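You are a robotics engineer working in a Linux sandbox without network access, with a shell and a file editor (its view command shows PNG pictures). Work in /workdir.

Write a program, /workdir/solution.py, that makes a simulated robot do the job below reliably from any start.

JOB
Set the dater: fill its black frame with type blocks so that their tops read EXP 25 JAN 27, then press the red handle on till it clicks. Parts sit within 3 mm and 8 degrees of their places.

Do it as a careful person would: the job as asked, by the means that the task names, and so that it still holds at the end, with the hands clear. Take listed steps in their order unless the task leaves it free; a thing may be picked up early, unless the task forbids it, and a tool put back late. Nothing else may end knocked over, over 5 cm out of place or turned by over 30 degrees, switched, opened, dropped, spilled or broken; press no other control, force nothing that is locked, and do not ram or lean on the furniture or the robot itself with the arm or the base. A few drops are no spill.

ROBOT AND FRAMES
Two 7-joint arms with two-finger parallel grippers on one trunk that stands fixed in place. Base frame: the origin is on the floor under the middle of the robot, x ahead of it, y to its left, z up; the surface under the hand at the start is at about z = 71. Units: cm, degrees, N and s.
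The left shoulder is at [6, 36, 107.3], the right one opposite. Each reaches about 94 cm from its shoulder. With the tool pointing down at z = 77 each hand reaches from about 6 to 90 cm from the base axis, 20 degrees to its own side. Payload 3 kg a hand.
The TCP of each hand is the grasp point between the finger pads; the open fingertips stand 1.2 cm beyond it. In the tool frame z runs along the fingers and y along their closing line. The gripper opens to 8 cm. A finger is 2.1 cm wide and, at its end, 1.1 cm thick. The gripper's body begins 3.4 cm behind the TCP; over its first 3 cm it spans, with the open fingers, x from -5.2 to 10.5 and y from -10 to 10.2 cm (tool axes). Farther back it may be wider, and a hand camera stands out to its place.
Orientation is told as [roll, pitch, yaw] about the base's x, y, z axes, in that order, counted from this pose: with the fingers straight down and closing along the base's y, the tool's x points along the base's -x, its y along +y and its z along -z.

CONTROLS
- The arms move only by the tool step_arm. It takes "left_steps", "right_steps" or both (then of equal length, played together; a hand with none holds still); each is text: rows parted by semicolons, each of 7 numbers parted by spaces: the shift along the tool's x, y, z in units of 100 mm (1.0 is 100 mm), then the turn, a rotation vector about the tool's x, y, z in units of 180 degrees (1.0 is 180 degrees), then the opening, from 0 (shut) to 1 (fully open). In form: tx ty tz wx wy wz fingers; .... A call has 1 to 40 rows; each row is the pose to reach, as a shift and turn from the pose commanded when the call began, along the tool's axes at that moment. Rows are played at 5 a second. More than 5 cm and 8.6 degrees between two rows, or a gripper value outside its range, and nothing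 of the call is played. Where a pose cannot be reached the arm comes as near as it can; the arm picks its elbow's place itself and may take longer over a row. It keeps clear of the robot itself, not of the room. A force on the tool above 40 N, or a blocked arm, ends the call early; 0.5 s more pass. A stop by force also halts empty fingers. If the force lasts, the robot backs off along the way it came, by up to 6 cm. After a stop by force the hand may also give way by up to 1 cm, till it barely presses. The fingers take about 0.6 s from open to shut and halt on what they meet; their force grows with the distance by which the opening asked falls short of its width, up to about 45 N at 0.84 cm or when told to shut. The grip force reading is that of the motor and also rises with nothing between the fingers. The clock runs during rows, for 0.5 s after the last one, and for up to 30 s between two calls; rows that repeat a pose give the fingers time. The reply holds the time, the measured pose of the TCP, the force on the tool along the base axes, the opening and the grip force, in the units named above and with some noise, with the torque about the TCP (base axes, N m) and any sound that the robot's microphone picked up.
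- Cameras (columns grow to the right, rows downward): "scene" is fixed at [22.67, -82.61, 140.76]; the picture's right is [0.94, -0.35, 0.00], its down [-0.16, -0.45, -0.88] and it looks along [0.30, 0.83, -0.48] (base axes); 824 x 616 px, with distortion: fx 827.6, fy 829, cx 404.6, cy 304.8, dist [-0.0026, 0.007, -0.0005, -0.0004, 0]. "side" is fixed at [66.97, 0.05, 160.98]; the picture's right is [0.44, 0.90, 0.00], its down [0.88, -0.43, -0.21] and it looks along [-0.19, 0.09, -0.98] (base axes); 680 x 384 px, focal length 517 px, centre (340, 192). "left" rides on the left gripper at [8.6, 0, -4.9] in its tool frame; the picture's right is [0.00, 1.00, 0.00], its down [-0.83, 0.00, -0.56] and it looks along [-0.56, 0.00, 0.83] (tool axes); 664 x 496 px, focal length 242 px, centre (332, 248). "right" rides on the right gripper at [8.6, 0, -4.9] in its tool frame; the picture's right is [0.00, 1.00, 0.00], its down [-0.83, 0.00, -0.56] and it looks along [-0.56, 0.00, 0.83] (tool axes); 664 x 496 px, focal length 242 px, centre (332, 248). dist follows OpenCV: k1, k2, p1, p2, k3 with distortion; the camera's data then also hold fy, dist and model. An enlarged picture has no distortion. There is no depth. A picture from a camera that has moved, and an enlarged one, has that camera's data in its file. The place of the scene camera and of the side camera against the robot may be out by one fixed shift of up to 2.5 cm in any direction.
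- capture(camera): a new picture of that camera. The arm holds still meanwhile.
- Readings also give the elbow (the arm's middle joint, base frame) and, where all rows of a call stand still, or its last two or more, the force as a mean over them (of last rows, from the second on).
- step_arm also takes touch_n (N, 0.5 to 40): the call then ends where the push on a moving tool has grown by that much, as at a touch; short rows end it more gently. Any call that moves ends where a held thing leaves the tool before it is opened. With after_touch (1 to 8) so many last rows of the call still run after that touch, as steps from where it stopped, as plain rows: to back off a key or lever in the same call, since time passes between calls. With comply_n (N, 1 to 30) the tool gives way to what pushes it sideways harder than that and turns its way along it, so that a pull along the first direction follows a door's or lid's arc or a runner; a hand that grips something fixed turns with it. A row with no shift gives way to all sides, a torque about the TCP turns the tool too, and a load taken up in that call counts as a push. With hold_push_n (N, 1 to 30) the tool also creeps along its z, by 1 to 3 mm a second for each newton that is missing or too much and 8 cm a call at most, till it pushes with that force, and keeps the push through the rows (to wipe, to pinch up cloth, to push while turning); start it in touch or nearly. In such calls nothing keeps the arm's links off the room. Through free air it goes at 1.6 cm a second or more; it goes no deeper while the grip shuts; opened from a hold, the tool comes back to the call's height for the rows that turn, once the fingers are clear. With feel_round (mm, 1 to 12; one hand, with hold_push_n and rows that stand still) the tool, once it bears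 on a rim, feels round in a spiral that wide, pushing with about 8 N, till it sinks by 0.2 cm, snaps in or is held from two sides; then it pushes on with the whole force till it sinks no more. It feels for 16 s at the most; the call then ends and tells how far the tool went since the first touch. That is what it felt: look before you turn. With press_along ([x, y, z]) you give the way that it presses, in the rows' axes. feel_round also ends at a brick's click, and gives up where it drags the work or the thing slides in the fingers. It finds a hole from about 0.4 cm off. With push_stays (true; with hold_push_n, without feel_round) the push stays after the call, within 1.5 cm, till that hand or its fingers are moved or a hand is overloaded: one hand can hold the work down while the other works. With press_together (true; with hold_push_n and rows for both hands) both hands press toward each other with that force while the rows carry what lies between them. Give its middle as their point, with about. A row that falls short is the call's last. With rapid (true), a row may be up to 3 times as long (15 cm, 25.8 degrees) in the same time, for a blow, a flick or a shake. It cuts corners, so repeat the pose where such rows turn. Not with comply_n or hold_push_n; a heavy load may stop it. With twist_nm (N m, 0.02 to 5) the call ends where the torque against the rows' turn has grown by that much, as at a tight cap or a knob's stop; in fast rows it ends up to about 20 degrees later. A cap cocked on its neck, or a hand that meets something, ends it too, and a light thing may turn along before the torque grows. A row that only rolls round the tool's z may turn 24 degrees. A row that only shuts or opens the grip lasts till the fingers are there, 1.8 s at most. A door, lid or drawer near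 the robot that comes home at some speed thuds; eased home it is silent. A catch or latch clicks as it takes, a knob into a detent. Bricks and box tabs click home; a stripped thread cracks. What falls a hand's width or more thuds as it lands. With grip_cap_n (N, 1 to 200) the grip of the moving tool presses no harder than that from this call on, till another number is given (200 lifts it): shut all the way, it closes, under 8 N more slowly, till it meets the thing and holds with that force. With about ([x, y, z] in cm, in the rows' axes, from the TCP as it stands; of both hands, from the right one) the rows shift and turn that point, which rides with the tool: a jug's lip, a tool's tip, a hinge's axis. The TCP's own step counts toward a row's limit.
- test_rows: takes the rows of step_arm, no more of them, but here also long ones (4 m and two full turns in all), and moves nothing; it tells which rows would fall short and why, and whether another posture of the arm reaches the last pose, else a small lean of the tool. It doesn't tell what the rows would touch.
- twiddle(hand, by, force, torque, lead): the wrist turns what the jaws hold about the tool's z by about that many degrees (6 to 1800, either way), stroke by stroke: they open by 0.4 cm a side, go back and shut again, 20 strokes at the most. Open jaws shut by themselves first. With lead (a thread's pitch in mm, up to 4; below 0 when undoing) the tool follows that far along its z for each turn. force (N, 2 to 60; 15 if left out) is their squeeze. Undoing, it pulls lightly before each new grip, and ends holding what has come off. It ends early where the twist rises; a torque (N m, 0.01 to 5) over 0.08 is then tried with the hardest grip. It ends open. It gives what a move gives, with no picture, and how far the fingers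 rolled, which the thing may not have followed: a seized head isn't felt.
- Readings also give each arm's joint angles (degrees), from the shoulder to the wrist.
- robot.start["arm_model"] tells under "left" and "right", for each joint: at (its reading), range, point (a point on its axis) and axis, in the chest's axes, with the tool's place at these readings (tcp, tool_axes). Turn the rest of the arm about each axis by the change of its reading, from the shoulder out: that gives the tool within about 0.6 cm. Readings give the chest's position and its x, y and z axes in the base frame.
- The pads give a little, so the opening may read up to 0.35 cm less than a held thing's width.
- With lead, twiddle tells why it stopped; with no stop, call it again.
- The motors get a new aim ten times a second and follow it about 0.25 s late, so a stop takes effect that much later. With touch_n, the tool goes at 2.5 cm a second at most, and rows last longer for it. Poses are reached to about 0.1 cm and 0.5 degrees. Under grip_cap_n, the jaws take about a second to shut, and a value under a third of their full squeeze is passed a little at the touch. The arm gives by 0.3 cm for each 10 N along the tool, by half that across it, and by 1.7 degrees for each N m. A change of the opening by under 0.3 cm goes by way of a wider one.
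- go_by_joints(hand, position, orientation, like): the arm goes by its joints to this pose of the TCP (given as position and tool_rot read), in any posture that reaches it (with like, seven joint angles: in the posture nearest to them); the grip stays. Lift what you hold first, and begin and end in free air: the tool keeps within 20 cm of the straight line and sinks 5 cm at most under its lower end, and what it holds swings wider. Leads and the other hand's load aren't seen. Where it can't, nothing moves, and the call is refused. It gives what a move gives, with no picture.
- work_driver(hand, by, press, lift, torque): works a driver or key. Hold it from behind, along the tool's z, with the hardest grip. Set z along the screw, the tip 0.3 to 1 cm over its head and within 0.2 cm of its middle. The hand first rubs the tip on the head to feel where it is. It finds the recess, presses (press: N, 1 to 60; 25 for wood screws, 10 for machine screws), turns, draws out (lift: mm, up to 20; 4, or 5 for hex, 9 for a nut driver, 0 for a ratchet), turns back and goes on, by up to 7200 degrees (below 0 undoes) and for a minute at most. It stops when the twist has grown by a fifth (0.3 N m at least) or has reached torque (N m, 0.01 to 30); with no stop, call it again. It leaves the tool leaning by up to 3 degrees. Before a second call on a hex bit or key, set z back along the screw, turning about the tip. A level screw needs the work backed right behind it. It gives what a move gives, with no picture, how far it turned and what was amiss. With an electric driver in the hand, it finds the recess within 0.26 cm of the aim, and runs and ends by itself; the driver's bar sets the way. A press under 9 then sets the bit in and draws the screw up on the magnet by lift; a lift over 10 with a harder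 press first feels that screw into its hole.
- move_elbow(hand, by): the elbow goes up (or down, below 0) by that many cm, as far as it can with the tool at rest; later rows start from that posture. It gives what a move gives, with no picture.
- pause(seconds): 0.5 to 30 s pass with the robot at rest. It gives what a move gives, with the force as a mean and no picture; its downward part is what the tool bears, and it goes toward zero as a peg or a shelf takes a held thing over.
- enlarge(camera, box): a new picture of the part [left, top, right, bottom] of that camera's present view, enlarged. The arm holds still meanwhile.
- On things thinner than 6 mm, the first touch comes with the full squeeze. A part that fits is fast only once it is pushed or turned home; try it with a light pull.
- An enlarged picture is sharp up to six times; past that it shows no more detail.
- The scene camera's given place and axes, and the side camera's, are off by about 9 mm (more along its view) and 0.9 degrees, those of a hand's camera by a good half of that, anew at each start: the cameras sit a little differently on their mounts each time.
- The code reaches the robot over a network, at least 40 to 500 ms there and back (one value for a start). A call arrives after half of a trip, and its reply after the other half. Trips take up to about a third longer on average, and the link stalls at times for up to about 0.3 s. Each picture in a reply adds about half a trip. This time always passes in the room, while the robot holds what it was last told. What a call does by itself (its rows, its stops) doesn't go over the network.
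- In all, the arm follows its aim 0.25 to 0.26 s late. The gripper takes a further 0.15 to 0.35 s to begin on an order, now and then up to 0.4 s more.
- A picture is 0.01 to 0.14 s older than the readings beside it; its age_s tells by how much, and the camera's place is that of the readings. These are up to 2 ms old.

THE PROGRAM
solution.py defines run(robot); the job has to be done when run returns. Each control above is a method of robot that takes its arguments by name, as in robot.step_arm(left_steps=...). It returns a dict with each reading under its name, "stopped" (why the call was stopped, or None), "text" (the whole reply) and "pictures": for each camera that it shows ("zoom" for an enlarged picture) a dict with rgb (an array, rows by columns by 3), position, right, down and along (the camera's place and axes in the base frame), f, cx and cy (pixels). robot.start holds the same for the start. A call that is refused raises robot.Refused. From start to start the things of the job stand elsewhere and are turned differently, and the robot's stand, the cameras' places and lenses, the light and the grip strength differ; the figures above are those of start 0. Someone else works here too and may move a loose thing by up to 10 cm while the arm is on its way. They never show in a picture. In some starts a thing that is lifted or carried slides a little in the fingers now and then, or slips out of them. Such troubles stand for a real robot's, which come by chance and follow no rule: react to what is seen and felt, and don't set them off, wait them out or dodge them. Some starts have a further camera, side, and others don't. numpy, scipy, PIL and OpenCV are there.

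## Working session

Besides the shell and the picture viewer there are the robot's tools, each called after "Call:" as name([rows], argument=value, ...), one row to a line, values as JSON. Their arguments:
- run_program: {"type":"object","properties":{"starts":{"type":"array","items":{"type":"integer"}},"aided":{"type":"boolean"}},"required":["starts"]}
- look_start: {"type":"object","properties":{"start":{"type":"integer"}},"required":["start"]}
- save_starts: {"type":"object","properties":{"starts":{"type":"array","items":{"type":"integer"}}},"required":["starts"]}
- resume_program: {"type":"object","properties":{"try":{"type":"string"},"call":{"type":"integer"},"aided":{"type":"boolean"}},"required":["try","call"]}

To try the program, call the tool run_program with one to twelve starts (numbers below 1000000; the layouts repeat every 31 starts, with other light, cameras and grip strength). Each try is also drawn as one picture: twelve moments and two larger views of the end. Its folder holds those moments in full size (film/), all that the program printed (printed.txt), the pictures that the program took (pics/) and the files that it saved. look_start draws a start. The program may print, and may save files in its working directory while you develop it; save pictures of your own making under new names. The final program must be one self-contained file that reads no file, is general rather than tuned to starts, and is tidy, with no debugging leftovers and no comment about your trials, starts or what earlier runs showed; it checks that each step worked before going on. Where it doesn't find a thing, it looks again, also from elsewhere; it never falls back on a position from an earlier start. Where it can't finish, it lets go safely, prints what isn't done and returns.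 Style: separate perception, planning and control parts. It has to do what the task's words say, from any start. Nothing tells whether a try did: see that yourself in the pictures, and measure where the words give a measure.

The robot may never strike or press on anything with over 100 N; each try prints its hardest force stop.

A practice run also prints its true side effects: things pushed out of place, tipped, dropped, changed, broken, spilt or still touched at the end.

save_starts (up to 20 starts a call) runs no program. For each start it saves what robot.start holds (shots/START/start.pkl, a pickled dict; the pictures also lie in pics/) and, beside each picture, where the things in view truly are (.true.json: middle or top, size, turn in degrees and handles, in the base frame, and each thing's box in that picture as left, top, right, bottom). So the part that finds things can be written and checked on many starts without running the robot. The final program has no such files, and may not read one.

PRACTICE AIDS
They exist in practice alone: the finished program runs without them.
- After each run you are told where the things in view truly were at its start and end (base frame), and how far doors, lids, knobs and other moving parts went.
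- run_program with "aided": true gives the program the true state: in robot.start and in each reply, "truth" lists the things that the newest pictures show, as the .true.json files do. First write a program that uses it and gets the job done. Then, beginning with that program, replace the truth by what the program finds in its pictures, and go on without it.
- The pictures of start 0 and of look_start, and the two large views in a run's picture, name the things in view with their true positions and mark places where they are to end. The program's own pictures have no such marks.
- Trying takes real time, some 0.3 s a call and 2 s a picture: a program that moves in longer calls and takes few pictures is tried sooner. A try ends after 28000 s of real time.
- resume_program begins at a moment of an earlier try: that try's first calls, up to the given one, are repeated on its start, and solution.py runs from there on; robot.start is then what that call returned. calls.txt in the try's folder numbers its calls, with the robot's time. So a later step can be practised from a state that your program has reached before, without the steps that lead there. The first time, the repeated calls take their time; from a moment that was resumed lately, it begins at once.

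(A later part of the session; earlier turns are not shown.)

```bash
cd /workdir && cat src/h_lookout.py src/i_job.py
```

```text
# ======================================================================================
# Looking about
# ======================================================================================

# Camera places (x, y) and yaws from which the table in front of the robot is taken in.
STATIONS = ((38, 0, 0), (60, 16, 0), (58, -4, -25))
MORE_STATIONS = ((62, 30, -80), (52, -22, 50), (74, 6, -150), (40, 22, 0), (44, -22, -20))
STATION_HEIGHT, HIGH_FLOOR = 32.0, 20.0  # over the table
TILES = lattice((0.328, 0.672), (0.193, 0.455))

# Yaws against the arm, leans of the tool and distances for calibrating a camera.
CALIBRATION_POSES = ((80, (15, 0, 0), 17), (0, (0, -20, 0), 22),
                     (-90, (-15, 10, 0), 17), (-170, (0, -10, 0), 20))
CALIBRATED = 0.08


class Lookout:
    """Takes the cameras to where they see things, and keeps the scene up to date."""

    def __init__(self, scene, arms):
        self.scene, self.arms = scene, arms
        self.arm = arms[0]  # the one at work; the other one is parked

    def take(self, arm, target):
        """Makes this the arm at work, high above the target, with its camera calibrated."""
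        if arm is not self.arm:
            self.arm.travel(self.arm.parking, self.scene.table + HIGH_FLOOR)
            self.arm = arm
            place = (arm.parking[:3, 3] + 2 * target) / 3
            arm.travel(tool_pose(place, 0), self.scene.table + HIGH_FLOOR)
        if np.isinf(arm.mount.doubt):
            self.calibrate([])

    def stations(self, stations):
        """Takes the camera to one station after the other, as far as they are in reach."""
        for x, y, yaw in stations:
            place = (x, y * self.arm.sign, self.scene.table + STATION_HEIGHT)
            rot = tool_pose(place, yaw * self.arm.sign)[:3, :3]
            with suppress(Setback):
                self.arm.travel(camera_at(place, rot), self.scene.table + HIGH_FLOOR)
                yield

    def read_tiles(self):
        """The labels in the whole view, picture by picture."""
        return [read_labels(self.arm.enlarged(tile * self.arm.lens.size, 0.385)) for tile in TILES]

    def first_survey(self):
        """Calibrates the camera and finds the table, the frame and the parts."""
        scene, (arm, other) = self.scene, self.arms
        other.travel(other.parking, scene.table + HIGH_FLOOR)
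        views, pictures = [], []
        for stations in (STATIONS, MORE_STATIONS):
            for _ in self.stations(stations):
                views.append(arm.picture())
                pictures += self.read_tiles()
            if len({each.text for sightings in pictures for each in sightings}) > 3:
                break
        for sightings in pictures:
            scene.note_blocks(sightings)
        scene.parts = self.calibrate([each for sightings in pictures for each in sightings])
        self.find_frame(views)
        for sightings in pictures:
            scene.note_blocks(sightings)
        for view in views[::-1]:
            if scene.note_handle(view, WORK_MIDDLE, WORK_REACH - 10):
                break
        scene.note_bare_table(views)

    def calibrate(self, sightings):
        """Looks at groups of blocks from all sides till the camera's place is known."""
        arm, scene = self.arm, self.scene
        places = np.reshape([part.pose[:3, 3] for part in scene.parts if part.name != HANDLE],
                            (-1, 3))
        close = np.linalg.norm(places[:, None] - places, axis=-1) < 8
        away = np.linalg.norm((places - arm.reach.shoulder)[:, :2], axis=1)
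        merits = close.sum(axis=1) - 0.15 * np.abs(away - 58)
        for _ in range(min(len(places), 3)):
            group = close[merits.argmax()]
            merits[group] -= 2
            target = places[group].mean(axis=0)
            for tool in calibration_views(arm, target):
                with suppress(Setback):
                    arm.travel(tool, scene.floor() + 2)
                    sightings = sightings + read_labels(arm.close_up(target, 19))
            blocks = calibrate(arm.mount, sightings)
            if arm.mount.doubt < CALIBRATED:
                return blocks
        if arm.mount.doubt > 3 * CALIBRATED:
            raise Unfinished("too few type blocks were seen to calibrate the camera")
        return blocks

    def map_table(self):
        """Sees anew where the table is bare and where the handle stands."""
        views = [self.arm.picture() for _ in self.stations(STATIONS)]
        for handle in self.scene.named(HANDLE):
            any(self.scene.note_handle(view, handle.pose[:3, 3], 12) for view in views[::-1])
        self.scene.note_bare_table(views)

    def find_frame(self, views):
        """Spots the frame in these or in further pictures, and measures it from above."""
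        for stations in ((), STATIONS, MORE_STATIONS):
            views = views + [self.arm.picture() for _ in self.stations(stations)]
            spots = [spot_frame(view, WORK_MIDDLE, WORK_REACH - 10, self.scene.table)
                     for view in views]
            score, pose = max(spots, key=lambda spot: spot[0], default=(0, None))
            if score > 0.45 and self.measure_frame(pose):
                return
            views = []
        raise Unfinished("the frame was not found")

    def measure_frame(self, guess):
        arm, scene = self.arm, self.scene
        place = guess[:3, 3] + UP * 18.5
        yaws = heading(guess[:3, 0]) + np.array([90, -90, 60, -60, 120, -120])
        tools = [camera_at(place, tool_pose(place, yaw)[:3, :3]) for yaw in yaws]
        for tool in sorted(tools, key=lambda each: arm.reach.cost(each) > 1):
            with suppress(Setback):
                arm.travel(tool, scene.floor())
                pose = measure_frame(arm.close_up(guess[:3, 3], 24), guess[:3, 3], scene.table)
                if pose is not None:
                    scene.note_frame(pose)
                    return True
        return False

    def go_to_see(self, target, floor, **wishes):
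        """Takes the camera to where it sees a point; returns the direction it sees it in."""
        for tool in viewpoints(self.arm.reach, target, floor, self.arm.pose, **wishes):
            with suppress(Setback):
                self.arm.travel(tool, floor)
                break
        return unit(target - self.arm.camera_place())

    def glance(self, part):
        """Tells whether the part is seen, from here, about where it was."""
        place = part.pose[:3, 3]
        if part.name == HANDLE:
            return self.scene.note_handle(self.arm.close_up(place, 24), place, 3)
        view = self.arm.close_up(place, 12)
        return part in self.scene.note_blocks(read_labels(view)) or shows_type(view, part)

    def inspect(self, part):
        """Takes a close look at a part, from up to three sides; forgets it if it is gone."""
        rays, top, turns = [], part.pose[:3, 2], quarter_turns(part.pose)
        for facing in ((UP, UP, UP), (top, top, -top), (-top, -top, -top))[turns]:
            rays.append(self.go_to_see(part.pose[:3, 3], self.scene.floor() + 1, avoid=rays,
                                       slant=50 if turns == 1 else 35, facing=facing,
                                       span=20 if part.name == HANDLE else 15))
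            if self.glance(part):
                return True
        self.scene.forget(part)
        return False

    def confirm(self, part):
        return self.glance(part) or self.inspect(part)

    def search(self, name, last_place):
        """Looks for a part from all sides, first where it last was, then further off."""
        scene, known = self.scene, len(self.scene.named(name))
        for place in scene.search_places(last_place):
            rays, views = [], []
            for _ in range(5):
                rays.append(self.go_to_see(place, scene.table + 11, avoid=rays, slant=45, span=22))
                if name == HANDLE:
                    scene.note_handle(self.arm.picture(), place, 16)
                else:
                    views.append(self.arm.close_up(place, 30))
                    scene.note_blocks(read_labels(views[-1]))
                if len(scene.named(name)) > known:
                    return
            scene.note_hidden(views, name)
            if len(scene.named(name)) > known:
                return
        raise Unfinished(f"{describe(name)} was not found")

    def check_hold(self):
        """Measures how the part sits in the fingers, if the camera can tell."""
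        arm, name, expected = self.arm, self.arm.hold.part.name, self.arm.held_pose()
        if name == HANDLE:
            view = arm.close_up(expected[:3, 3], 22)
            pose, agreed = fit_red_box(view, expected, HANDLE_SIZE, HELD_LEEWAY)
            pose = pose if agreed > HANDLE_AGREES else None
        else:
            pose = held_label_pose(arm.close_up(expected[:3, 3], 6.5), name, expected, arm.pose)
        if pose is not None:
            arm.hold.pose = np.linalg.inv(arm.pose) @ pose

    def read_row(self):
        """Looks at every block in the frame anew; tells whether they read as they should."""
        scene, middle = self.scene, self.scene.frame[:3, 3]
        blocks = [scene.seated(pocket) for pocket in range(len(POCKETS))]
        self.go_to_see(middle, scene.floor() + 1, slant=30, span=18)
        seen = scene.note_blocks(read_labels(self.arm.close_up(middle, 19)))
        for pocket, block in enumerate(blocks):
            if block and not (block in seen and scene.seated(pocket)):
                self.inspect(block)
        return all(scene.seated(pocket) for pocket in range(len(POCKETS)))


def describe(name):
    return "the handle" if name == HANDLE else f"the {name} block"


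def calibration_views(arm, target):
    azimuth = heading(target - arm.reach.shoulder)
    for yaw, lean, away in CALIBRATION_POSES:
        rot = tool_pose(target, azimuth + yaw * arm.sign)[:3, :3] @ turn(lean)
        tool = camera_at(target - away * rot @ unit(np.array([-0.4, 0, 0.9])), rot)
        if arm.reach.cost(tool) < NEVER:
            yield tool

# ======================================================================================
# The job
# ======================================================================================

FILLING_ORDER = (1, 2, 4, 5, 0, 3)
ROUNDS = 3
STEPS, SETBACKS = 10, 3  # at the most, for one part in one round
HOVER = 3.4  # over its seat, where a part is lined up
ENTERED = 0.75  # over its seat, from where a block slides home by itself


class Job:
    def __init__(self, robot):
        self.scene = Scene()
        self.arms = [Arm(robot, "left"), Arm(robot, "right")]
        self.lookout = Lookout(self.scene, self.arms)
        self.fitter, self.helper = self.arms
        self.shunned = defaultdict(list)  # for each part's name, tool poses that did not work
        self.clicked = False
        self.trouble = "a block does not stay in its place"

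    @property
    def arm(self):
        return self.lookout.arm

    def do(self):
        self.lookout.first_survey()
        frame = self.scene.frame[:3, 3]
        self.fitter, self.helper = sorted(
            self.arms, key=lambda arm: np.linalg.norm(arm.reach.shoulder - frame))
        if not (any(self.fill_frame() for _ in range(ROUNDS))
                and any(self.attempt(None) for _ in range(ROUNDS))):
            raise Unfinished(self.trouble)

    def fill_frame(self):
        """Goes once through the pockets; tells whether the row then reads as it should."""
        for pocket in FILLING_ORDER:
            self.attempt(pocket)
        return self.lookout.read_row()

    def attempt(self, pocket):
        """Tells whether a seat could be filled; if not, it is left for the next round."""
        try:
            self.bring(pocket)
        except Unfinished as trouble:
            self.trouble = trouble
            self.free_hand()
        return self.is_home(pocket)

    def is_home(self, pocket):
        return self.scene.seated(pocket) is not None and (pocket is not None or self.clicked)

    def bring(self, pocket):
        """Gets the right part into a seat, trying anew after a drop or a setback."""
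        name, last_place, setbacks, trouble = name_for(pocket), None, 0, "it does not stay in place"
        for _ in range(STEPS):
            if self.is_home(pocket) or setbacks == SETBACKS:
                break
            part = self.scene.loose(pocket)
            try:
                self.lookout.take(self.fitter, self.scene.frame[:3, 3])
                if part is None:
                    self.lookout.search(name, last_place)
                else:
                    last_place = part.pose[:3, 3]
                    self.move(part, pocket)
            except Dropped as drop:
                last_place, trouble = self.arm.pose[:3, 3], drop
                self.lookout.search(name, last_place)
            except Setback as setback:
                last_place, trouble, setbacks = self.arm.pose[:3, 3], setback, setbacks + 1
                self.free_hand()
                self.arm.unwind(self.scene.table + HIGH_FLOOR)
                self.lookout.map_table()
        if not self.is_home(pocket):
            raise Unfinished(f"{describe(name)} could not be fitted: {trouble}")

    def planner(self, part, pocket):
        return Planner(self.scene, part, self.scene.seat(pocket), self.fitter.reach,
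                       self.helper.reach, self.shunned[part.name])

    def plan(self, part, pocket):
        """The best transfer for this part; the table is looked over before it is relied on."""
        found = self.planner(part, pocket).transfers()
        if not (found and found[0].final):
            self.lookout.map_table()
            found = self.planner(part, pocket).transfers()
        if not found:
            raise Unfinished(f"there is no way to get hold of {describe(part.name)}")
        return found[0]

    def move(self, part, pocket):
        """One step that brings the part into its seat or nearer to that."""
        if not self.lookout.inspect(part) or self.is_home(pocket):
            return
        transfer = self.plan(part, pocket)
        arm = self.fitter if transfer.reach is self.fitter.reach else self.helper
        self.lookout.take(arm, part.pose[:3, 3])
        if not self.reach_for(part, transfer):
            return
        if transfer.width == 0:
            self.drag(part, transfer.goal)
        else:
            self.pick(part, transfer)
            if transfer.final:
                self.fit(transfer.goal, pocket)
            else:
                self.put_down(transfer.goal, transfer.hold)
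        arm.rise(self.scene.floor())
        self.lookout.confirm(part)

    def reach_for(self, part, transfer):
        """Brings the fingers to the part, unless it is no longer where it was planned for."""
        arm, scene, planned = self.arm, self.scene, part.pose
        self.shunned[part.name].append(planned @ transfer.grasp)
        arm.travel(planned @ transfer.grasp, scene.floor(), transfer.opening)
        if not (self.lookout.confirm(part) and is_near(part.pose, planned, 0.6, 8)):
            self.shunned[part.name].pop()
            return False
        tool = part.pose @ transfer.grasp
        arm.travel(approach(tool, arm.points(), scene.floor()), scene.floor())
        if not arm.lower(tool, 0.3 if transfer.final else 0.45):
            raise Setback("the fingers met something on their way down")
        return True

    def pick(self, part, transfer):
        self.arm.grip(part, transfer.holds(part))
        self.shunned[part.name].pop()
        self.scene.forget(part)

    def drag(self, part, goal):
        self.arm.drag((goal - part.pose)[:3, 3] * (1, 1, 0))
        part.pose, part.resolution = goal, 0.0

    def carry(self, tool):
        self.arm.travel(tool, self.scene.floor(self.arm.hold.part))

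    def let_go(self):
        self.scene.parts.append(self.arm.release())

    def fit(self, seat, pocket):
        """Sets the held part into its seat and lets go of it."""
        arm, scene = self.arm, self.scene
        offset = np.linalg.inv(scene.frame) @ seat
        for attempt in range(3):
            if attempt == 1 and not self.lookout.measure_frame(scene.frame):
                self.lookout.find_frame([])
            seat = scene.frame @ offset
            hover = shifted(seat @ np.linalg.inv(arm.hold.pose), UP * HOVER)
            self.carry(hover)
            arm.lower(hover, 0.25)
            self.lookout.check_hold()
            tool = seat @ np.linalg.inv(arm.hold.pose)
            rim, gripper = scene.frame[2, 3], gripper_points(arm.gap)
            goal = raised(shifted(tool, -0.4 * UP), gripper, rim + 0.1)
            short = goal[2, 3] - tool[2, 3]
            if short > ENTERED:
                raise Setback("the part sits too deep in the fingers")
            arm.glide(shifted(tool, UP * HOVER))
            arm.lower(goal, (0.2 if pocket is None else ENTERED) - short)
            if self.press_handle(seat) if pocket is None else self.sink_block(seat):
                arm.rise(rim + 0.25, gripper)
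                self.let_go()
                return
        raise Setback("it does not go in")

    def height_over(self, seat):
        return self.arm.held_pose()[2, 3] - seat[2, 3]

    def sink_block(self, seat):
        """Presses on the block, then feels for the pocket, if need be; tells whether it is in."""
        for way in ({}, {"feel_round": 3}):
            if self.height_over(seat) > ENTERED:
                self.arm.press(7, **way)
        self.lookout.check_hold()
        return is_near(self.arm.held_pose(), seat, ENTERED + 0.1, 8)

    def press_handle(self, seat):
        """Presses the handle till it clicks; tells whether it is on."""
        arm = self.arm
        if not arm.clicked and self.height_over(seat) > 0.3:
            arm.press(8, feel_round=3)
        if not arm.clicked and self.height_over(seat) < 0.7:
            arm.press(22)
        self.clicked = arm.clicked or abs(self.height_over(seat)) < 0.2
        return self.clicked

    def put_down(self, rest, hold):
        """Sets the held part down on the table, as planned for this hold, and lets go of it."""
        arm, part, table = self.arm, self.arm.hold.part, self.scene.table
        self.shunned[part.name].append(rest @ hold)
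        self.carry(rest @ hold)
        self.lookout.check_hold()
        rest = set_down(part, rest @ hold @ arm.hold.pose, rest[:3, :3], table)
        tool = rest @ np.linalg.inv(arm.hold.pose)
        self.carry(tool)
        if not arm.lower(shifted(tool, -0.6 * UP), 1.1):
            self.scene.note_clutter(arm.pose[:3, 3])
            raise Setback("the place on the table is not free")
        self.shunned[part.name].pop()
        self.let_go()
        part.pose = laid_flat(part, part.pose, table)

    def free_hand(self):
        """Puts down what the hand holds, on a free place if it can, and lifts it clear."""
        arm = self.arm
        for last_try in (False, False, True):
            if arm.hold is None:
                break
            arm.hold.part.pose, hold = arm.held_pose(), np.linalg.inv(arm.hold.pose)
            rest = self.planner(arm.hold.part, None).place_aside(arm.reach, hold, arm.gap + 1.0)
            with suppress(Setback, Dropped):
                if rest is None or last_try:
                    arm.lower(shifted(arm.aim, UP * (self.scene.table - arm.aim[2, 3])), 0, False)
                    self.let_go()
                else:
                    self.put_down(rest, hold)
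        arm.rise(self.scene.floor())

    def withdraw(self):
        self.free_hand()
        self.arm.rise(self.scene.table + HIGH_FLOOR)

    def left_undone(self):
        empty = [text for pocket, (text, _) in enumerate(POCKETS)
                 if self.scene.frame is None or not self.scene.seated(pocket)]
        return [f"setting the {text} block" for text in empty] + ["pressing the handle on"]


def run(robot):
    job = Job(robot)
    try:
        job.do()
        print("The dater reads EXP 25 JAN 27 and its handle is on.")
    except Exception as reason:  # whatever it is, the hand is to let go and get clear
        print(f"Stopped: {reason}. Not done: {', '.join(job.left_undone())}.")
    job.withdraw()
```

View /workdir/dev/t1.png

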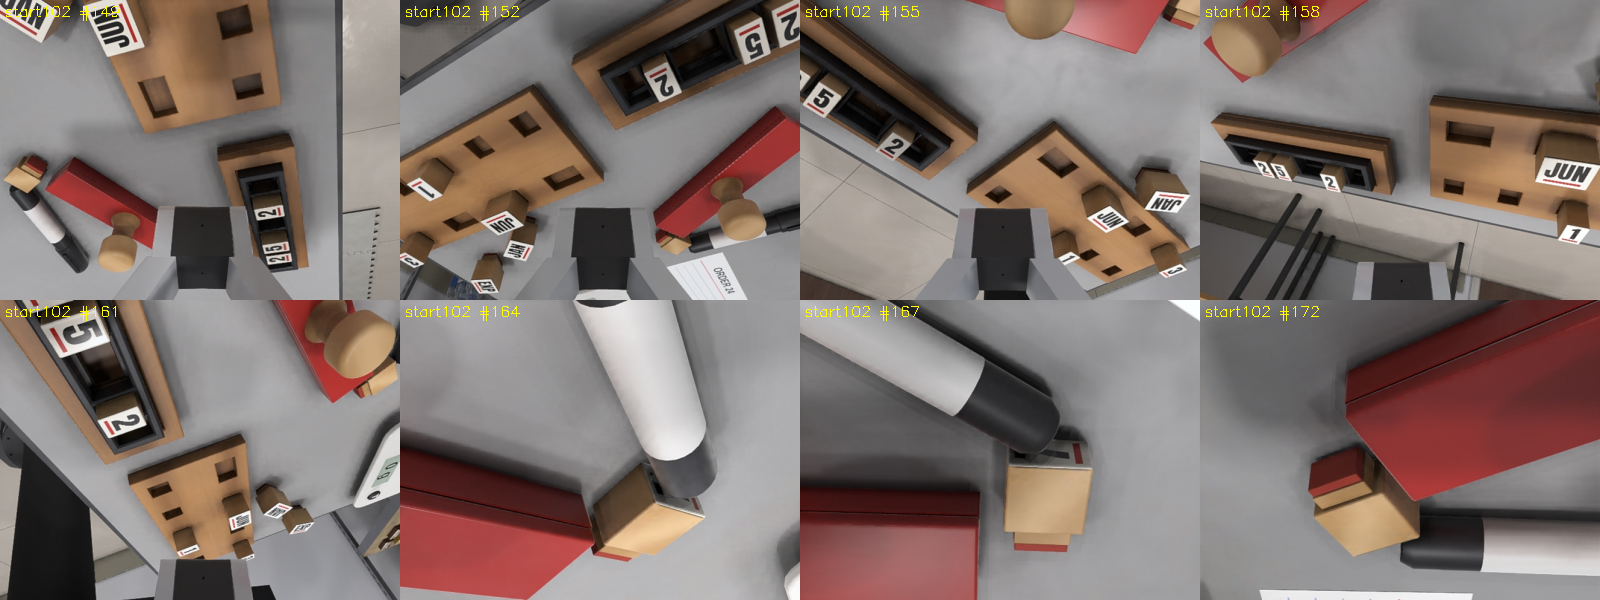

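```bash
cd /workdir && cat src/f_plan.py
```

```text
# ======================================================================================
# Planning
# ======================================================================================

HAND_LENGTH, WRIST_OFFSET, ARM_SPAN, WRIST_PLAY = 20.7, 8.8, 71.9, 150.0
WRIST_ROOM = 9.3  # the least height of the wrist's middle over the table
CAMERA_PLACE = np.array([8.6, 0.0, -4.9])
FINGER_TIP, PAD_MIDDLE, PAD_HALF = 1.2, 0.3, 0.9
STEEP_LEAN, MAX_LEAN, TIP_CLEARANCE = 43.0, 62.0, 0.16
LOW_CLUTTER, TALL_CLUTTER = 1.9, 4.0  # likely and possible heights where the table isn't bare
NEVER, SHUNNED = 1000.0, 30.0  # costs

FINGER_POINTS = np.vstack([
    lattice(np.linspace(-1.05, 1.05, 5), np.linspace(0, thickness, 4), [z])
    for z, thickness in ((FINGER_TIP, 1.3), (0.3, 1.4), (-0.6, 1.5), (-1.5, 2.1), (-2.3, 2.6))])
BODY_POINTS = np.vstack([
    lattice(np.linspace(-3.1, 3.1, 6), np.linspace(-10.25, 10.25, 17), [-3.45]),
    lattice([-3.1, 3.1], np.linspace(-10.25, 10.25, 17), [-4.8, -6.2, -7.6, -9.0]),
    lattice([-5.3, -4.2], [-1.4, 0, 1.4], [-4.6, -6.0, -7.4]),
    lattice([9.8], [-1.4, 0, 1.4], [-5.1]),
    lattice([7.7, 11.1], [-1.4, 0, 1.4], [-6.5]),
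    lattice([-4.6, 8.8], [-2.6, 0, 2.6], [-10.3, -12.0])])


def gripper_points(opening):
    finger = FINGER_POINTS + [0, opening / 2, 0]
    return np.vstack([finger, finger * [1, -1, 1], BODY_POINTS])


@dataclass(eq=False)
class Reach:
    """Which tool poses an arm can take. The methods take a pose or a stack of them."""

    shoulder: np.ndarray
    middle_roll: float  # the wrist's roll in the middle of its range

    def stretch_and_roll(self, tools):
        axis, back = tools[..., :3, 2], -tools[..., :3, 0]
        line = tools[..., :3, 3] - HAND_LENGTH * axis - self.shoulder
        along = np.sum(line * axis, axis=-1)
        across = line - along[..., None] * axis
        stretch = np.hypot(along, np.linalg.norm(across, axis=-1) - WRIST_OFFSET)
        roll = np.arctan2(np.sum(np.cross(back, across) * axis, -1), np.sum(back * across, -1))
        return stretch, wrap(np.degrees(roll) - self.middle_roll)

    def roll(self, tools):
        return self.stretch_and_roll(tools)[1]

    def wrist_sags(self, tools):
        """Whether the tool points so far outward that the wrist may sink too near the table."""
        aside = wrap(heading(tools[..., :3, 2]) - heading(tools[..., :3, 3] - self.shoulder))
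        lean = np.radians(lean_of(tools))
        wrist = tools[..., 2, 3] + HAND_LENGTH * np.cos(lean) - WRIST_OFFSET * np.sin(lean)
        return (wrist < TABLE_GUESS + WRIST_ROOM) & (np.abs(aside) < 44)

    def cost(self, tools):
        stretch, roll = self.stretch_and_roll(tools)
        spare, play = ARM_SPAN - stretch, WRIST_PLAY - np.abs(roll)
        return (0.6 * np.clip(2.0 - spare, 0, 2) + 0.04 * np.clip(25 - play, 0, 25)
                + NEVER * ((spare < 0.25) | (play < 0) | self.wrist_sags(tools)))

    def unwound(self, tool):
        """Yaw and lean of the tool, the yaw counted the way the wrist can turn."""
        yaw, lean = yaw_and_lean(tool[:3, :3] @ TOOL_DOWN)
        near = heading(tool[:3, 3] - self.shoulder) + self.middle_roll + self.roll(tool)
        return near + wrap(yaw - near), lean

    def line(self, start, goal, step):
        """Poses from start to goal, at most a step and 8 degrees apart."""
        (yaw, lean), (end_yaw, end_lean) = self.unwound(start), self.unwound(goal)
        angle = abs(end_yaw - yaw) + np.linalg.norm(end_lean - lean)
        count = int(np.ceil(max(distance(start, goal) / step, angle / min(8, 4 * step), 1)))
        return [tool_pose(start[:3, 3] + t * (goal[:3, 3] - start[:3, 3]),
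                          yaw + t * (end_yaw - yaw), lean + t * (end_lean - lean))
                for t in np.arange(1, count + 1) / count]

    def route(self, start, goal, points, floor, step):
        """Poses that go up, over and towards the goal, with the points above the floor."""
        top = raised(start, points, floor)
        rise = self.line(start, top, min(step, 2.0)) if distance(start, top) > 0.1 else []
        over = self.line(top, raised(goal, points, floor), step)
        return rise + [raised(pose, points, floor) for pose in over]


def raised(tool, points, floor):
    """The pose, lifted as far as it takes to have these points of the tool over the floor."""
    return shifted(tool, UP * max(0.0, floor - place_points(tool, points)[:, 2].min()))


def approach(tool, points, floor):
    """The pose over the floor from which the fingers come down on both sides of a part."""
    way = UP - tool[2, 1] * tool[:3, 1]
    return shifted(tool, way / way[2] * distance(raised(tool, points, floor), tool))


def camera_at(place, rot):
    """The pose of the tool, turned that way, that has its camera at a place."""
    return make_pose(rot, place - rot @ CAMERA_PLACE)


def lean_of(tools):
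    return 180 - tilt_of(tools)


class Obstacles:
    """Height maps of everything on the table but one part."""

    CELL = 0.1
    MARGINS = ((0.1, NEVER), (0.3, 2.5), (0.6, 0.7))  # each with the cost of not keeping it

    def __init__(self, scene, without=None):
        self.table = scene.table
        self.corner = np.array(WORK_MIDDLE) - WORK_REACH
        size = int(2 * WORK_REACH / self.CELL) + 1
        rest = slab(REST_SIZE) - UP * FRAME_SIZE[2]
        solids = [place_points(scene.frame, corners) for corners in (slab(FRAME_SIZE), rest)]
        solids += [place_points(part.pose, corners) for part in scene.parts
                   if part is not without for corners in part.solids()]
        self.heights = heights = np.full((size, size), scene.table, np.float32)
        for corners in sorted(solids, key=lambda each: each[:, 2].max()):
            cv2.fillConvexPoly(heights, self.footprint(corners), float(corners[:, 2].max()))
        self.maps = [cv2.dilate(heights, self.disc(margin)) + margin for margin, _ in self.MARGINS]

        clutter = cv2.resize(np.uint8(~scene.bare), (size, size), interpolation=cv2.INTER_NEAREST)
        if without is not None:
            cv2.fillConvexPoly(clutter, self.footprint(place_points(without.pose,
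                                                                    without.corners())), 0)
        self.clutter = cv2.morphologyEx(clutter, cv2.MORPH_OPEN, self.disc(0.6)) > 0
        self.room = self.CELL * ndimage.distance_transform_edt(
            ~self.clutter & (heights < scene.table + 0.1))

    def disc(self, radius):
        across = 2 * round(radius / self.CELL) + 1
        return cv2.getStructuringElement(cv2.MORPH_ELLIPSE, (across, across))

    def footprint(self, corners):
        return cv2.convexHull(np.int32(np.round((corners[:, :2] - self.corner) / self.CELL)))

    def cells(self, points):
        index = np.int32((points[..., :2] - self.corner) / self.CELL + 0.5)
        index = np.clip(index, 0, len(self.clutter) - 1)
        return index[..., 1], index[..., 0]

    def cost(self, tools, openings):
        """How close the open gripper comes to things, for each pose of a stack."""
        costs = np.zeros(len(tools))
        for opening in np.unique(openings):
            chosen = openings == opening
            points = place_in_each(tools[chosen], gripper_points(opening))
            cells, z = self.cells(points), points[..., 2]
            over = np.where(self.clutter[cells], z - self.table, np.inf)
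            lowest, body = over.min(axis=1), over[:, -len(BODY_POINTS):].min(axis=1)
            costs[chosen] = (2.0 * (lowest < LOW_CLUTTER - 0.02)
                             + 12.0 * np.clip(LOW_CLUTTER - 0.7 - lowest, 0, None)
                             + 2.0 * np.clip(TALL_CLUTTER - body, 0, None)
                             + 12.0 * (body < LOW_CLUTTER + 0.4))
            for heights, (_, cost) in zip(self.maps, self.MARGINS):
                costs[chosen] += cost * np.any(z < heights[cells], axis=1)
        return costs


@dataclass
class Grasps:
    """Tool poses in a part's axes, each with the width gripped, an opening and costs."""

    tools: np.ndarray
    holds: np.ndarray  # the same, once the pads have turned the part square to them
    widths: np.ndarray
    openings: np.ndarray
    costs: np.ndarray
    fitting_costs: np.ndarray  # added when the part is to go straight into its seat


def lowest_grip(rot, up, height):
    """How far over a lying block's middle the TCP is when the fingertips just clear the table."""
    return TIP_CLEARANCE - (FINGER_POINTS @ rot.T @ up).min() - height / 2


def side_grasps(width):
    """Grips on two opposite sides of a block, with the tool swung about its closing line."""
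    pad = lattice(np.linspace(-0.8, 0.8, 9), [0], PAD_MIDDLE + np.linspace(-0.8, 0.8, 9))
    for quarter, swing in product(range(4), range(-180, 180, 5)):
        side, gripped = (BLOCK_DEPTH, width) if quarter % 2 else (width, BLOCK_DEPTH)
        rot = turn((0, swing, 0)) @ TOOL_DOWN
        upright, way = abs(swing) < 25, np.sign(swing)
        offsets = np.arange(-2, 3) * 0.3
        if not upright:
            offsets = np.r_[offsets, way * (lowest_grip(rot, (way, 0, 0), side) + offsets[2:4])]
        depths = (0.4, 0.15, -0.2, -0.5, -0.8, -1.1, -1.5) if abs(swing) < 115 else (
            -0.5, -0.8, -1.1, -1.5, -1.8, -2.1)
        for x, z in product(offsets, depths):
            spots = pad @ rot.T + (x, 0, z)
            touch = spots[(np.abs(spots[:, 0]) < side / 2) & (np.abs(spots[:, 2] + 1.1) < 1.1)]
            area = len(touch) / len(pad) * (2 * PAD_HALF) ** 2
            if area < 1.1 or (upright and z < -0.3):
                continue
            cost = 1.2 * max(0, 2.0 - area) + 0.8 * abs(touch[:, 0].mean())
            cost += 3.0 * x * x * upright + 0.8 * (z > 0) + 2.0 * (z > 0.3)
            fitting = 6.0 * (quarter % 2) + 6.0 * (swing != 0) + 0.1 * abs(swing)
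            fitting += 3.0 * (swing < -5) + NEVER * (abs(swing) > 20 or z < -0.3)
            askew = swing % 10 == 0 and abs(swing) <= 50 and x * swing <= 0 and -0.6 < z < 0.3
            hold = level_pose((0, 0, 0), 90 * quarter) @ make_pose(rot, (x, 0, z))
            for twist in (0, 15, -15, 30, -30, 42, -42) if askew else (0,):
                tool = level_pose((0, 0, 0), twist) @ hold
                span = np.abs(direction(twist)[:2]) @ (gripped, side)
                for slack, extra in ((1.2, 0.0), (0.6, 1.0)):
                    yield (tool, hold, gripped, round(span + slack, 1),
                           cost + extra + 0.15 * abs(twist), fitting + NEVER * (twist != 0))


def end_grasps(width):
    """Grips on the top and the type of a block that lies on its side."""
    for quarter, yaw, swing in product(range(4), (90, -90), (-30, -15, 0, 15, 30)):
        lying = turn(UP * 90 * quarter) @ turn((0, 90, 0))
        rot, up = lying @ turn(UP * yaw) @ turn((0, swing, 0)) @ TOOL_DOWN, lying[:, 2]
        height = max(0.3, lowest_grip(rot, up, BLOCK_DEPTH if quarter % 2 else width))
        tool = make_pose(rot, up * height - UP * BLOCK_HEIGHT / 2)
        for slack, extra in ((1.2, 2.0), (0.6, 3.0)):
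            yield tool, tool, BLOCK_HEIGHT, BLOCK_HEIGHT + slack, extra, NEVER


def foot_grasps(width):
    """Grips on the narrow foot of a block that is upside down."""
    for quarter in range(4):
        gripped = width - 0.4 if quarter % 2 else BLOCK_DEPTH - 0.6
        tool = level_pose(-UP * (BLOCK_BODY + FINGER_TIP + 0.1), 90 * quarter)
        yield tool, tool, gripped, round(gripped + 1.2, 1), 4.0, NEVER


def handle_grasps():
    """Grips on the round knob; best with the fingers closing along the handle."""
    for yaw, swing in product(range(0, 360, 15), range(-115, 120, 5)):
        rot, askew = turn(UP * yaw) @ turn((0, swing, 0)) @ TOOL_DOWN, abs(yaw % 180 - 90)
        if abs(swing) > 45 and askew > 30:
            continue
        fitting = 0.04 * askew + 0.15 * abs(swing) + NEVER * (askew > 45 or abs(swing) > 35)
        for back in (0.0, 0.4) if abs(swing) > 35 else (0.0,):
            tool = make_pose(rot, UP * (KNOB_HEIGHT - 1.1) - rot[:, 2] * (PAD_MIDDLE + back))
            for slack, extra in ((1.8, back), (0.8, back + 1.0)):
                yield tool, tool, 2 * KNOB_RADIUS, 2 * KNOB_RADIUS + slack, extra, fitting


@lru_cache(None)
def grasps_of(name):
    width = block_width(name)
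    rows = handle_grasps() if name == HANDLE else [
        *side_grasps(width), *end_grasps(width), *foot_grasps(width)]
    return Grasps(*map(np.array, zip(*rows)))


@lru_cache(None)
def resting_costs(name, up):
    """The cost of each grasp for a part that is to be put down with this axis of it upward."""
    grasps = grasps_of(name)
    vertical = np.array(up) @ grasps.holds[:, :3]
    lowest = ((vertical[:, :3] @ gripper_points(4.0).T).min(axis=1) + vertical[:, 3]
              - (Part(name, None).corners() @ up).min())
    too_flat = -vertical[:, 2] < np.cos(np.radians(MAX_LEAN))
    return grasps.costs + 1.0 * (lowest < 0.3) + NEVER * (too_flat | (lowest < 0.12))


@dataclass
class Transfer:
    """One step for a part: into its seat, or to a place on the table from which it gets there.

    grasp and hold are the tool's pose in the part's axes before and after the fingers shut.
    With no width to grip, the part is dragged under the fingertips.
    """

    cost: float
    reach: Reach
    grasp: np.ndarray
    hold: np.ndarray
    width: float
    opening: float
    goal: np.ndarray
    final: bool

    def holds(self, part):
        """How the part may end up between the pads, from square to askew, with its width."""
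        holds = [between(self.hold, self.grasp, share) for share in np.linspace(0, 1, 7)]
        spans = np.array([np.ptp(part.solids()[0] @ hold[:3, 1]) for hold in holds])
        return list(zip(holds, self.width + spans - spans[0]))


class Planner:
    """Finds ways to get one part into its seat, the best first."""

    STOPOVER, TURNING = 7.0, (0.0, 14.0, 42.0)  # costs; of turning, by the quarter turns

    def __init__(self, scene, part, seat, fitter, helper, shunned=()):
        self.scene, self.part, self.seat = scene, part, seat
        self.fitter, self.helper, self.shunned = fitter, helper, shunned
        self.obstacles = Obstacles(scene, without=part)
        self.grasps = grasps_of(part.name)
        ends = (0, 180) if part.name == HANDLE else (0,)
        self.seats = [seat @ level_pose((0, 0, 0), yaw) for yaw in ends]
        self.seat_costs = [self.cost_in_seat(each) for each in self.seats]

    def cost_at(self, reach, tools, openings, costs):
        """Adds to the costs what it takes to hold these tool poses."""
        lean = lean_of(tools)
        costs = costs + reach.cost(tools) + 0.04 * lean + NEVER * (lean > MAX_LEAN)
        for tool in self.shunned:
            costs += SHUNNED * ((np.linalg.norm((tools - tool)[:, :3, 3], axis=1) < 5)
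                                & (np.linalg.norm((tools - tool)[:, :3, :3], axis=(1, 2)) < 0.4))
        fine = costs < NEVER
        costs[fine] += self.obstacles.cost(tools[fine], openings[fine])
        return costs

    def crowding(self, seat):
        """For each grasp, the cost of the shut fingers coming down near the next block's top."""
        tools = self.grasps.tools
        x, _, z = place_in_each(tools, FINGER_POINTS).transpose(2, 0, 1)
        gap = np.full(len(tools), np.inf)
        for other in self.scene.parts:
            if other is not self.part and distance(other.pose, seat) < 3.5:
                away = (np.linalg.inv(seat) @ other.pose)[0, 3]
                extent = np.where(z < 0.2, np.sign(away) * x, -np.inf).max(axis=1)
                gap = np.minimum(gap, abs(away) - block_width(other.name) / 2 - extent)
        return 14 * np.clip(0.25 - gap, 0, None) + NEVER * (gap < -0.12)

    def cost_in_seat(self, seat):
        tools = seat @ self.grasps.tools
        costs = self.grasps.fitting_costs + self.fitter.cost(tools) + self.crowding(seat)
        tips = (tools[:, 2, :3] @ FINGER_POINTS.T).min(axis=1) + tools[:, 2, 3]
        tools[:, 2, 3] += np.clip(self.scene.frame[2, 3] + 0.7 - tips, 0, None)
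        return self.cost_at(self.fitter, tools, self.grasps.widths + 0.8, costs)

    def transfer(self, cost, reach, index, goal, final):
        grasps = self.grasps
        return Transfer(cost, reach, grasps.tools[index], grasps.holds[index], grasps.widths[index],
                        grasps.openings[index], goal, final)

    def direct(self, pose):
        """Transfers from this pose straight into the seat."""
        found = []
        for seat, seat_costs in zip(self.seats, self.seat_costs):
            fit = np.flatnonzero(seat_costs < NEVER)
            costs = self.cost_at(self.fitter, pose @ self.grasps.tools[fit],
                                 self.grasps.openings[fit], (self.grasps.costs + seat_costs)[fit])
            found += [self.transfer(cost, self.fitter, index, seat, True)
                      for index, cost in zip(fit, costs) if cost < NEVER]
        return sorted(found, key=lambda each: each.cost)

    def resting_poses(self, rot, source):
        """Free places on the table for the part, lying that way up, and their costs."""
        turns = np.array([level_pose((0, 0, 0), yaw) @ make_pose(rot) for yaw in range(0, 360, 20)])
        spots = plane_grid(WORK_MIDDLE, WORK_REACH - 5, 1.5, self.scene.table).reshape(-1, 3)
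        away = np.linalg.norm(spots[:, :2] - self.fitter.shoulder[:2], axis=1)
        room = self.obstacles.room[self.obstacles.cells(spots)]
        costs = (0.04 * np.linalg.norm(spots - source, axis=1) + 0.8 * np.clip(4.5 - room, 0, None)
                 + 0.04 * np.linalg.norm(spots - self.seat[:3, 3], axis=1)
                 + 0.15 * np.clip(away - 72, 0, None) + NEVER * (room < 2.2))
        roomy = np.argsort(costs + np.clip(12 - room, 0, None))[:150:5]
        best = [i for i in np.union1d(np.argsort(costs)[:80], roomy) if costs[i] < NEVER]
        poses = np.tile(turns, (len(best), 1, 1))
        poses[:, :3, 3] = np.repeat(spots[best], len(turns), axis=0)
        poses[:, 2, 3] -= (self.part.corners() @ rot[2]).min()
        outline = np.vstack([t * self.part.corners() for t in (0.3, 0.6, 1.0)])
        cells = self.obstacles.cells(place_in_each(poses, outline))
        gap = self.obstacles.room[cells].min(axis=1, initial=np.inf)
        costs = np.repeat(costs[best], len(turns)) + 1.5 * np.clip(1.5 - gap, 0, None)
        return poses[gap > 0.6], costs[gap > 0.6]

    def place_aside(self, reach, hold, opening):
        """A free place on which to put the held part down, or None."""
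        pose = self.part.pose
        rests, costs = self.resting_poses(nearest_way_up(pose), pose[:3, 3])
        costs += 0.3 * (3 - np.sum(rests[:, :3, :3] * pose[:3, :3], axis=(1, 2)))
        costs = self.cost_at(reach, rests @ hold, np.full(len(rests), opening), costs)
        return rests[costs.argmin()] if np.any(costs < NEVER) else None

    def pick_costs(self, reach, pose, rot):
        """The cost of each grasp at this pose, if the part is to be put down that way up."""
        costs = resting_costs(self.part.name, tuple(rot[2])) + 2.5 * (reach is self.helper)
        fine = costs < NEVER
        costs[fine] = self.cost_at(reach, pose @ self.grasps.tools[fine],
                                   self.grasps.openings[fine], costs[fine])
        return costs

    def by_stopover(self, rot):
        """Transfers onto the table, that way up, to places from which there is a way on."""
        pose = self.part.pose
        rests, rest_costs = self.resting_poses(rot, pose[:3, 3])
        rest_costs += 0.15 * (3 - np.sum(rests[:, :3, :3] * pose[:3, :3], axis=(1, 2)))
        options = []
        for reach in (self.fitter, self.helper):
            costs = self.pick_costs(reach, pose, rot)
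            kinds = {}
            for i in np.argsort(costs)[:np.count_nonzero(costs < NEVER)]:
                kinds.setdefault(tuple(np.round(self.grasps.tools[i, :3, :3], 2).ravel()), i)
            for i in list(kinds.values())[:8]:
                totals = self.cost_at(reach, rests @ self.grasps.holds[i],
                                      np.full(len(rests), self.grasps.openings[i]),
                                      rest_costs + costs[i] + self.STOPOVER)
                options += [self.transfer(totals[j], reach, i, rests[j], False)
                            for j in np.argsort(totals)[:150] if totals[j] < NEVER]
        found, onward_costs = [], {}
        for option in sorted(options, key=lambda each: each.cost):
            key = option.goal.tobytes()
            if key not in onward_costs and len(onward_costs) < (80 if rot is STANDING else 30):
                onward_costs[key] = self.onward_cost(option.goal)
            option.cost += onward_costs.get(key, NEVER)
            found += [option] if option.cost < NEVER else []
        return found

    def onward_cost(self, pose):
        """The cost of getting the part from this pose into its seat; a guess unless it stands."""
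        if quarter_turns(pose) == 0:
            return min([each.cost for each in self.direct(pose)], default=NEVER)
        pose = laid_flat(self.part, pose, self.scene.table)
        turning = min(self.pick_costs(reach, pose, rot).min()
                      for reach, rot in product((self.fitter, self.helper), next_ways_up(pose)))
        moving = self.cost_of_taking(pose) + 2 * self.STOPOVER
        return self.TURNING[quarter_turns(pose)] + min(turning, moving)

    def drag_ways(self):
        """Shifts over the table that take the part to where there is more room, with costs."""
        obstacles, corners = self.obstacles, place_points(self.part.pose, self.part.corners())
        middle = corners.mean(axis=0)
        outline = np.vstack([middle + t * (corners - middle) for t in (0.3, 0.6, 0.9)])
        shifts = np.array([length * direction(yaw) for yaw in range(0, 360, 15)
                           for length in (2, 4, 6.5, 9)])
        steps = np.linspace(0.1, 1, 12)[:, None, None, None] * shifts[:, None]
        swept, ends = obstacles.cells(outline + steps), obstacles.cells(middle + shifts)
        costs = (0.2 * np.linalg.norm(shifts, axis=1) + 20 * obstacles.clutter[swept].mean((0, 2))
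                 + np.clip(4.0 - obstacles.room[ends], 0, None) + NEVER * (obstacles.room[ends] < 1)
                 + NEVER * (obstacles.heights[swept] > corners[:, 2].min() + 0.3).any((0, 2)))
        return [(shifts[i], costs[i]) for i in np.argsort(costs)[:25] if costs[i] < NEVER]

    def cost_of_taking(self, pose):
        return self.pick_costs(self.fitter, pose, nearest_way_up(pose)).min()

    def by_dragging(self):
        """Transfers that pull a hemmed-in part, under the fingertips, to where it can be taken."""
        pose, found = self.part.pose, []
        body = place_points(pose, self.part.solids()[0])
        tip = (*body.mean(axis=0)[:2], place_points(pose, self.part.corners())[:, 2].max())
        tools = np.array([tool_pose(tip + UP * FINGER_TIP, yaw) for yaw in range(0, 360, 15)])
        for shift, cost in self.drag_ways():
            goal = shifted(pose, shift)
            costs = np.full(len(tools), cost + self.cost_of_taking(goal))
            for share in (0, 0.5, 1):
                costs = self.cost_at(self.fitter, make_pose(position=share * shift) @ tools,
                                     np.zeros(len(tools)), costs)
            grasp = np.linalg.inv(pose) @ tools[costs.argmin()]
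            found.append(Transfer(costs.min(), self.fitter, grasp, grasp, 0, 0, goal, False))
        return found

    def transfers(self):
        """Into the seat; else to a free place, turned more upright or as it is; else dragged."""
        pose, found = self.part.pose, self.direct(self.part.pose)
        if not found or found[0].cost > self.STOPOVER:
            for rot in next_ways_up(pose):
                found += self.by_stopover(rot)
        usual = self.TURNING[quarter_turns(pose)] + 2 * self.STOPOVER
        if quarter_turns(pose) and all(each.cost > usual for each in found):
            found += self.by_stopover(nearest_way_up(pose))
        if self.part.name != HANDLE and all(each.cost > usual + self.STOPOVER for each in found):
            worth = min(self.cost_of_taking(pose) - self.STOPOVER, NEVER) if found else NEVER
            found = [each for each in self.by_dragging() if each.cost < worth] or found
        return sorted(found, key=lambda each: each.cost)


def next_ways_up(pose):
    return TOPPLING if quarter_turns(pose) == 2 else [STANDING]


def viewpoints(reach, target, floor, near, slant, span, avoid=(), facing=None):
    """Tool poses from which the camera sees a point, the best first.

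    The tool should be turned much as in the pose near. The camera should look from about
    that far off the vertical (slant) and that far away (span), not along a direction to
    avoid, and onto a face that looks the given way.
    """
    trials = lattice(range(0, 360, 15), (-20, 0, 15, 30, 42), (-18, 0, 18), (0, 12, 22, 32, 42),
                     (span, 1.3 * span, 1.7 * span, 2.3 * span))
    yaw, pitch, roll, off_axis, away = trials.T
    rots = Rotation.from_euler("ZYX", np.c_[yaw, -pitch, roll], degrees=True).as_matrix()
    rots = rots @ TOOL_DOWN
    sight = np.c_[-np.sin(np.radians(off_axis)), 0 * away, np.cos(np.radians(off_axis))]
    rays = np.einsum("nij,nj->ni", rots, sight)
    tools = np.tile(np.eye(4), (len(rots), 1, 1))
    tools[:, :3, :3] = rots
    tools[:, :3, 3] = target - rays * away[:, None] - rots @ CAMERA_PLACE
    lowest = (rots[:, 2] @ gripper_points(5.0).T).min(axis=1) + tools[:, 2, 3]
    turned = np.abs(reach.roll(tools) - reach.roll(near))
    costs = (reach.cost(tools) + NEVER * (lowest < floor) + 5 * (away / span - 1) + 0.01 * turned
             + 0.12 * np.abs(np.degrees(np.arccos(np.minimum(-rays[:, 2], 1))) - slant)
             + 0.06 * lean_of(tools))
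    if facing is not None:
        oblique = np.degrees(np.arccos(np.clip(-rays @ facing, -1, 1)))
        costs += 0.3 * np.clip(np.abs(oblique - 38) - 15, 0, None)
    for ray in avoid:
        costs += 12 * np.exp(-np.sum((rays - ray) ** 2, axis=1) / 0.55 ** 2)
    return [tools[i] for i in np.argsort(costs)[:40:4] if costs[i] < NEVER]
```

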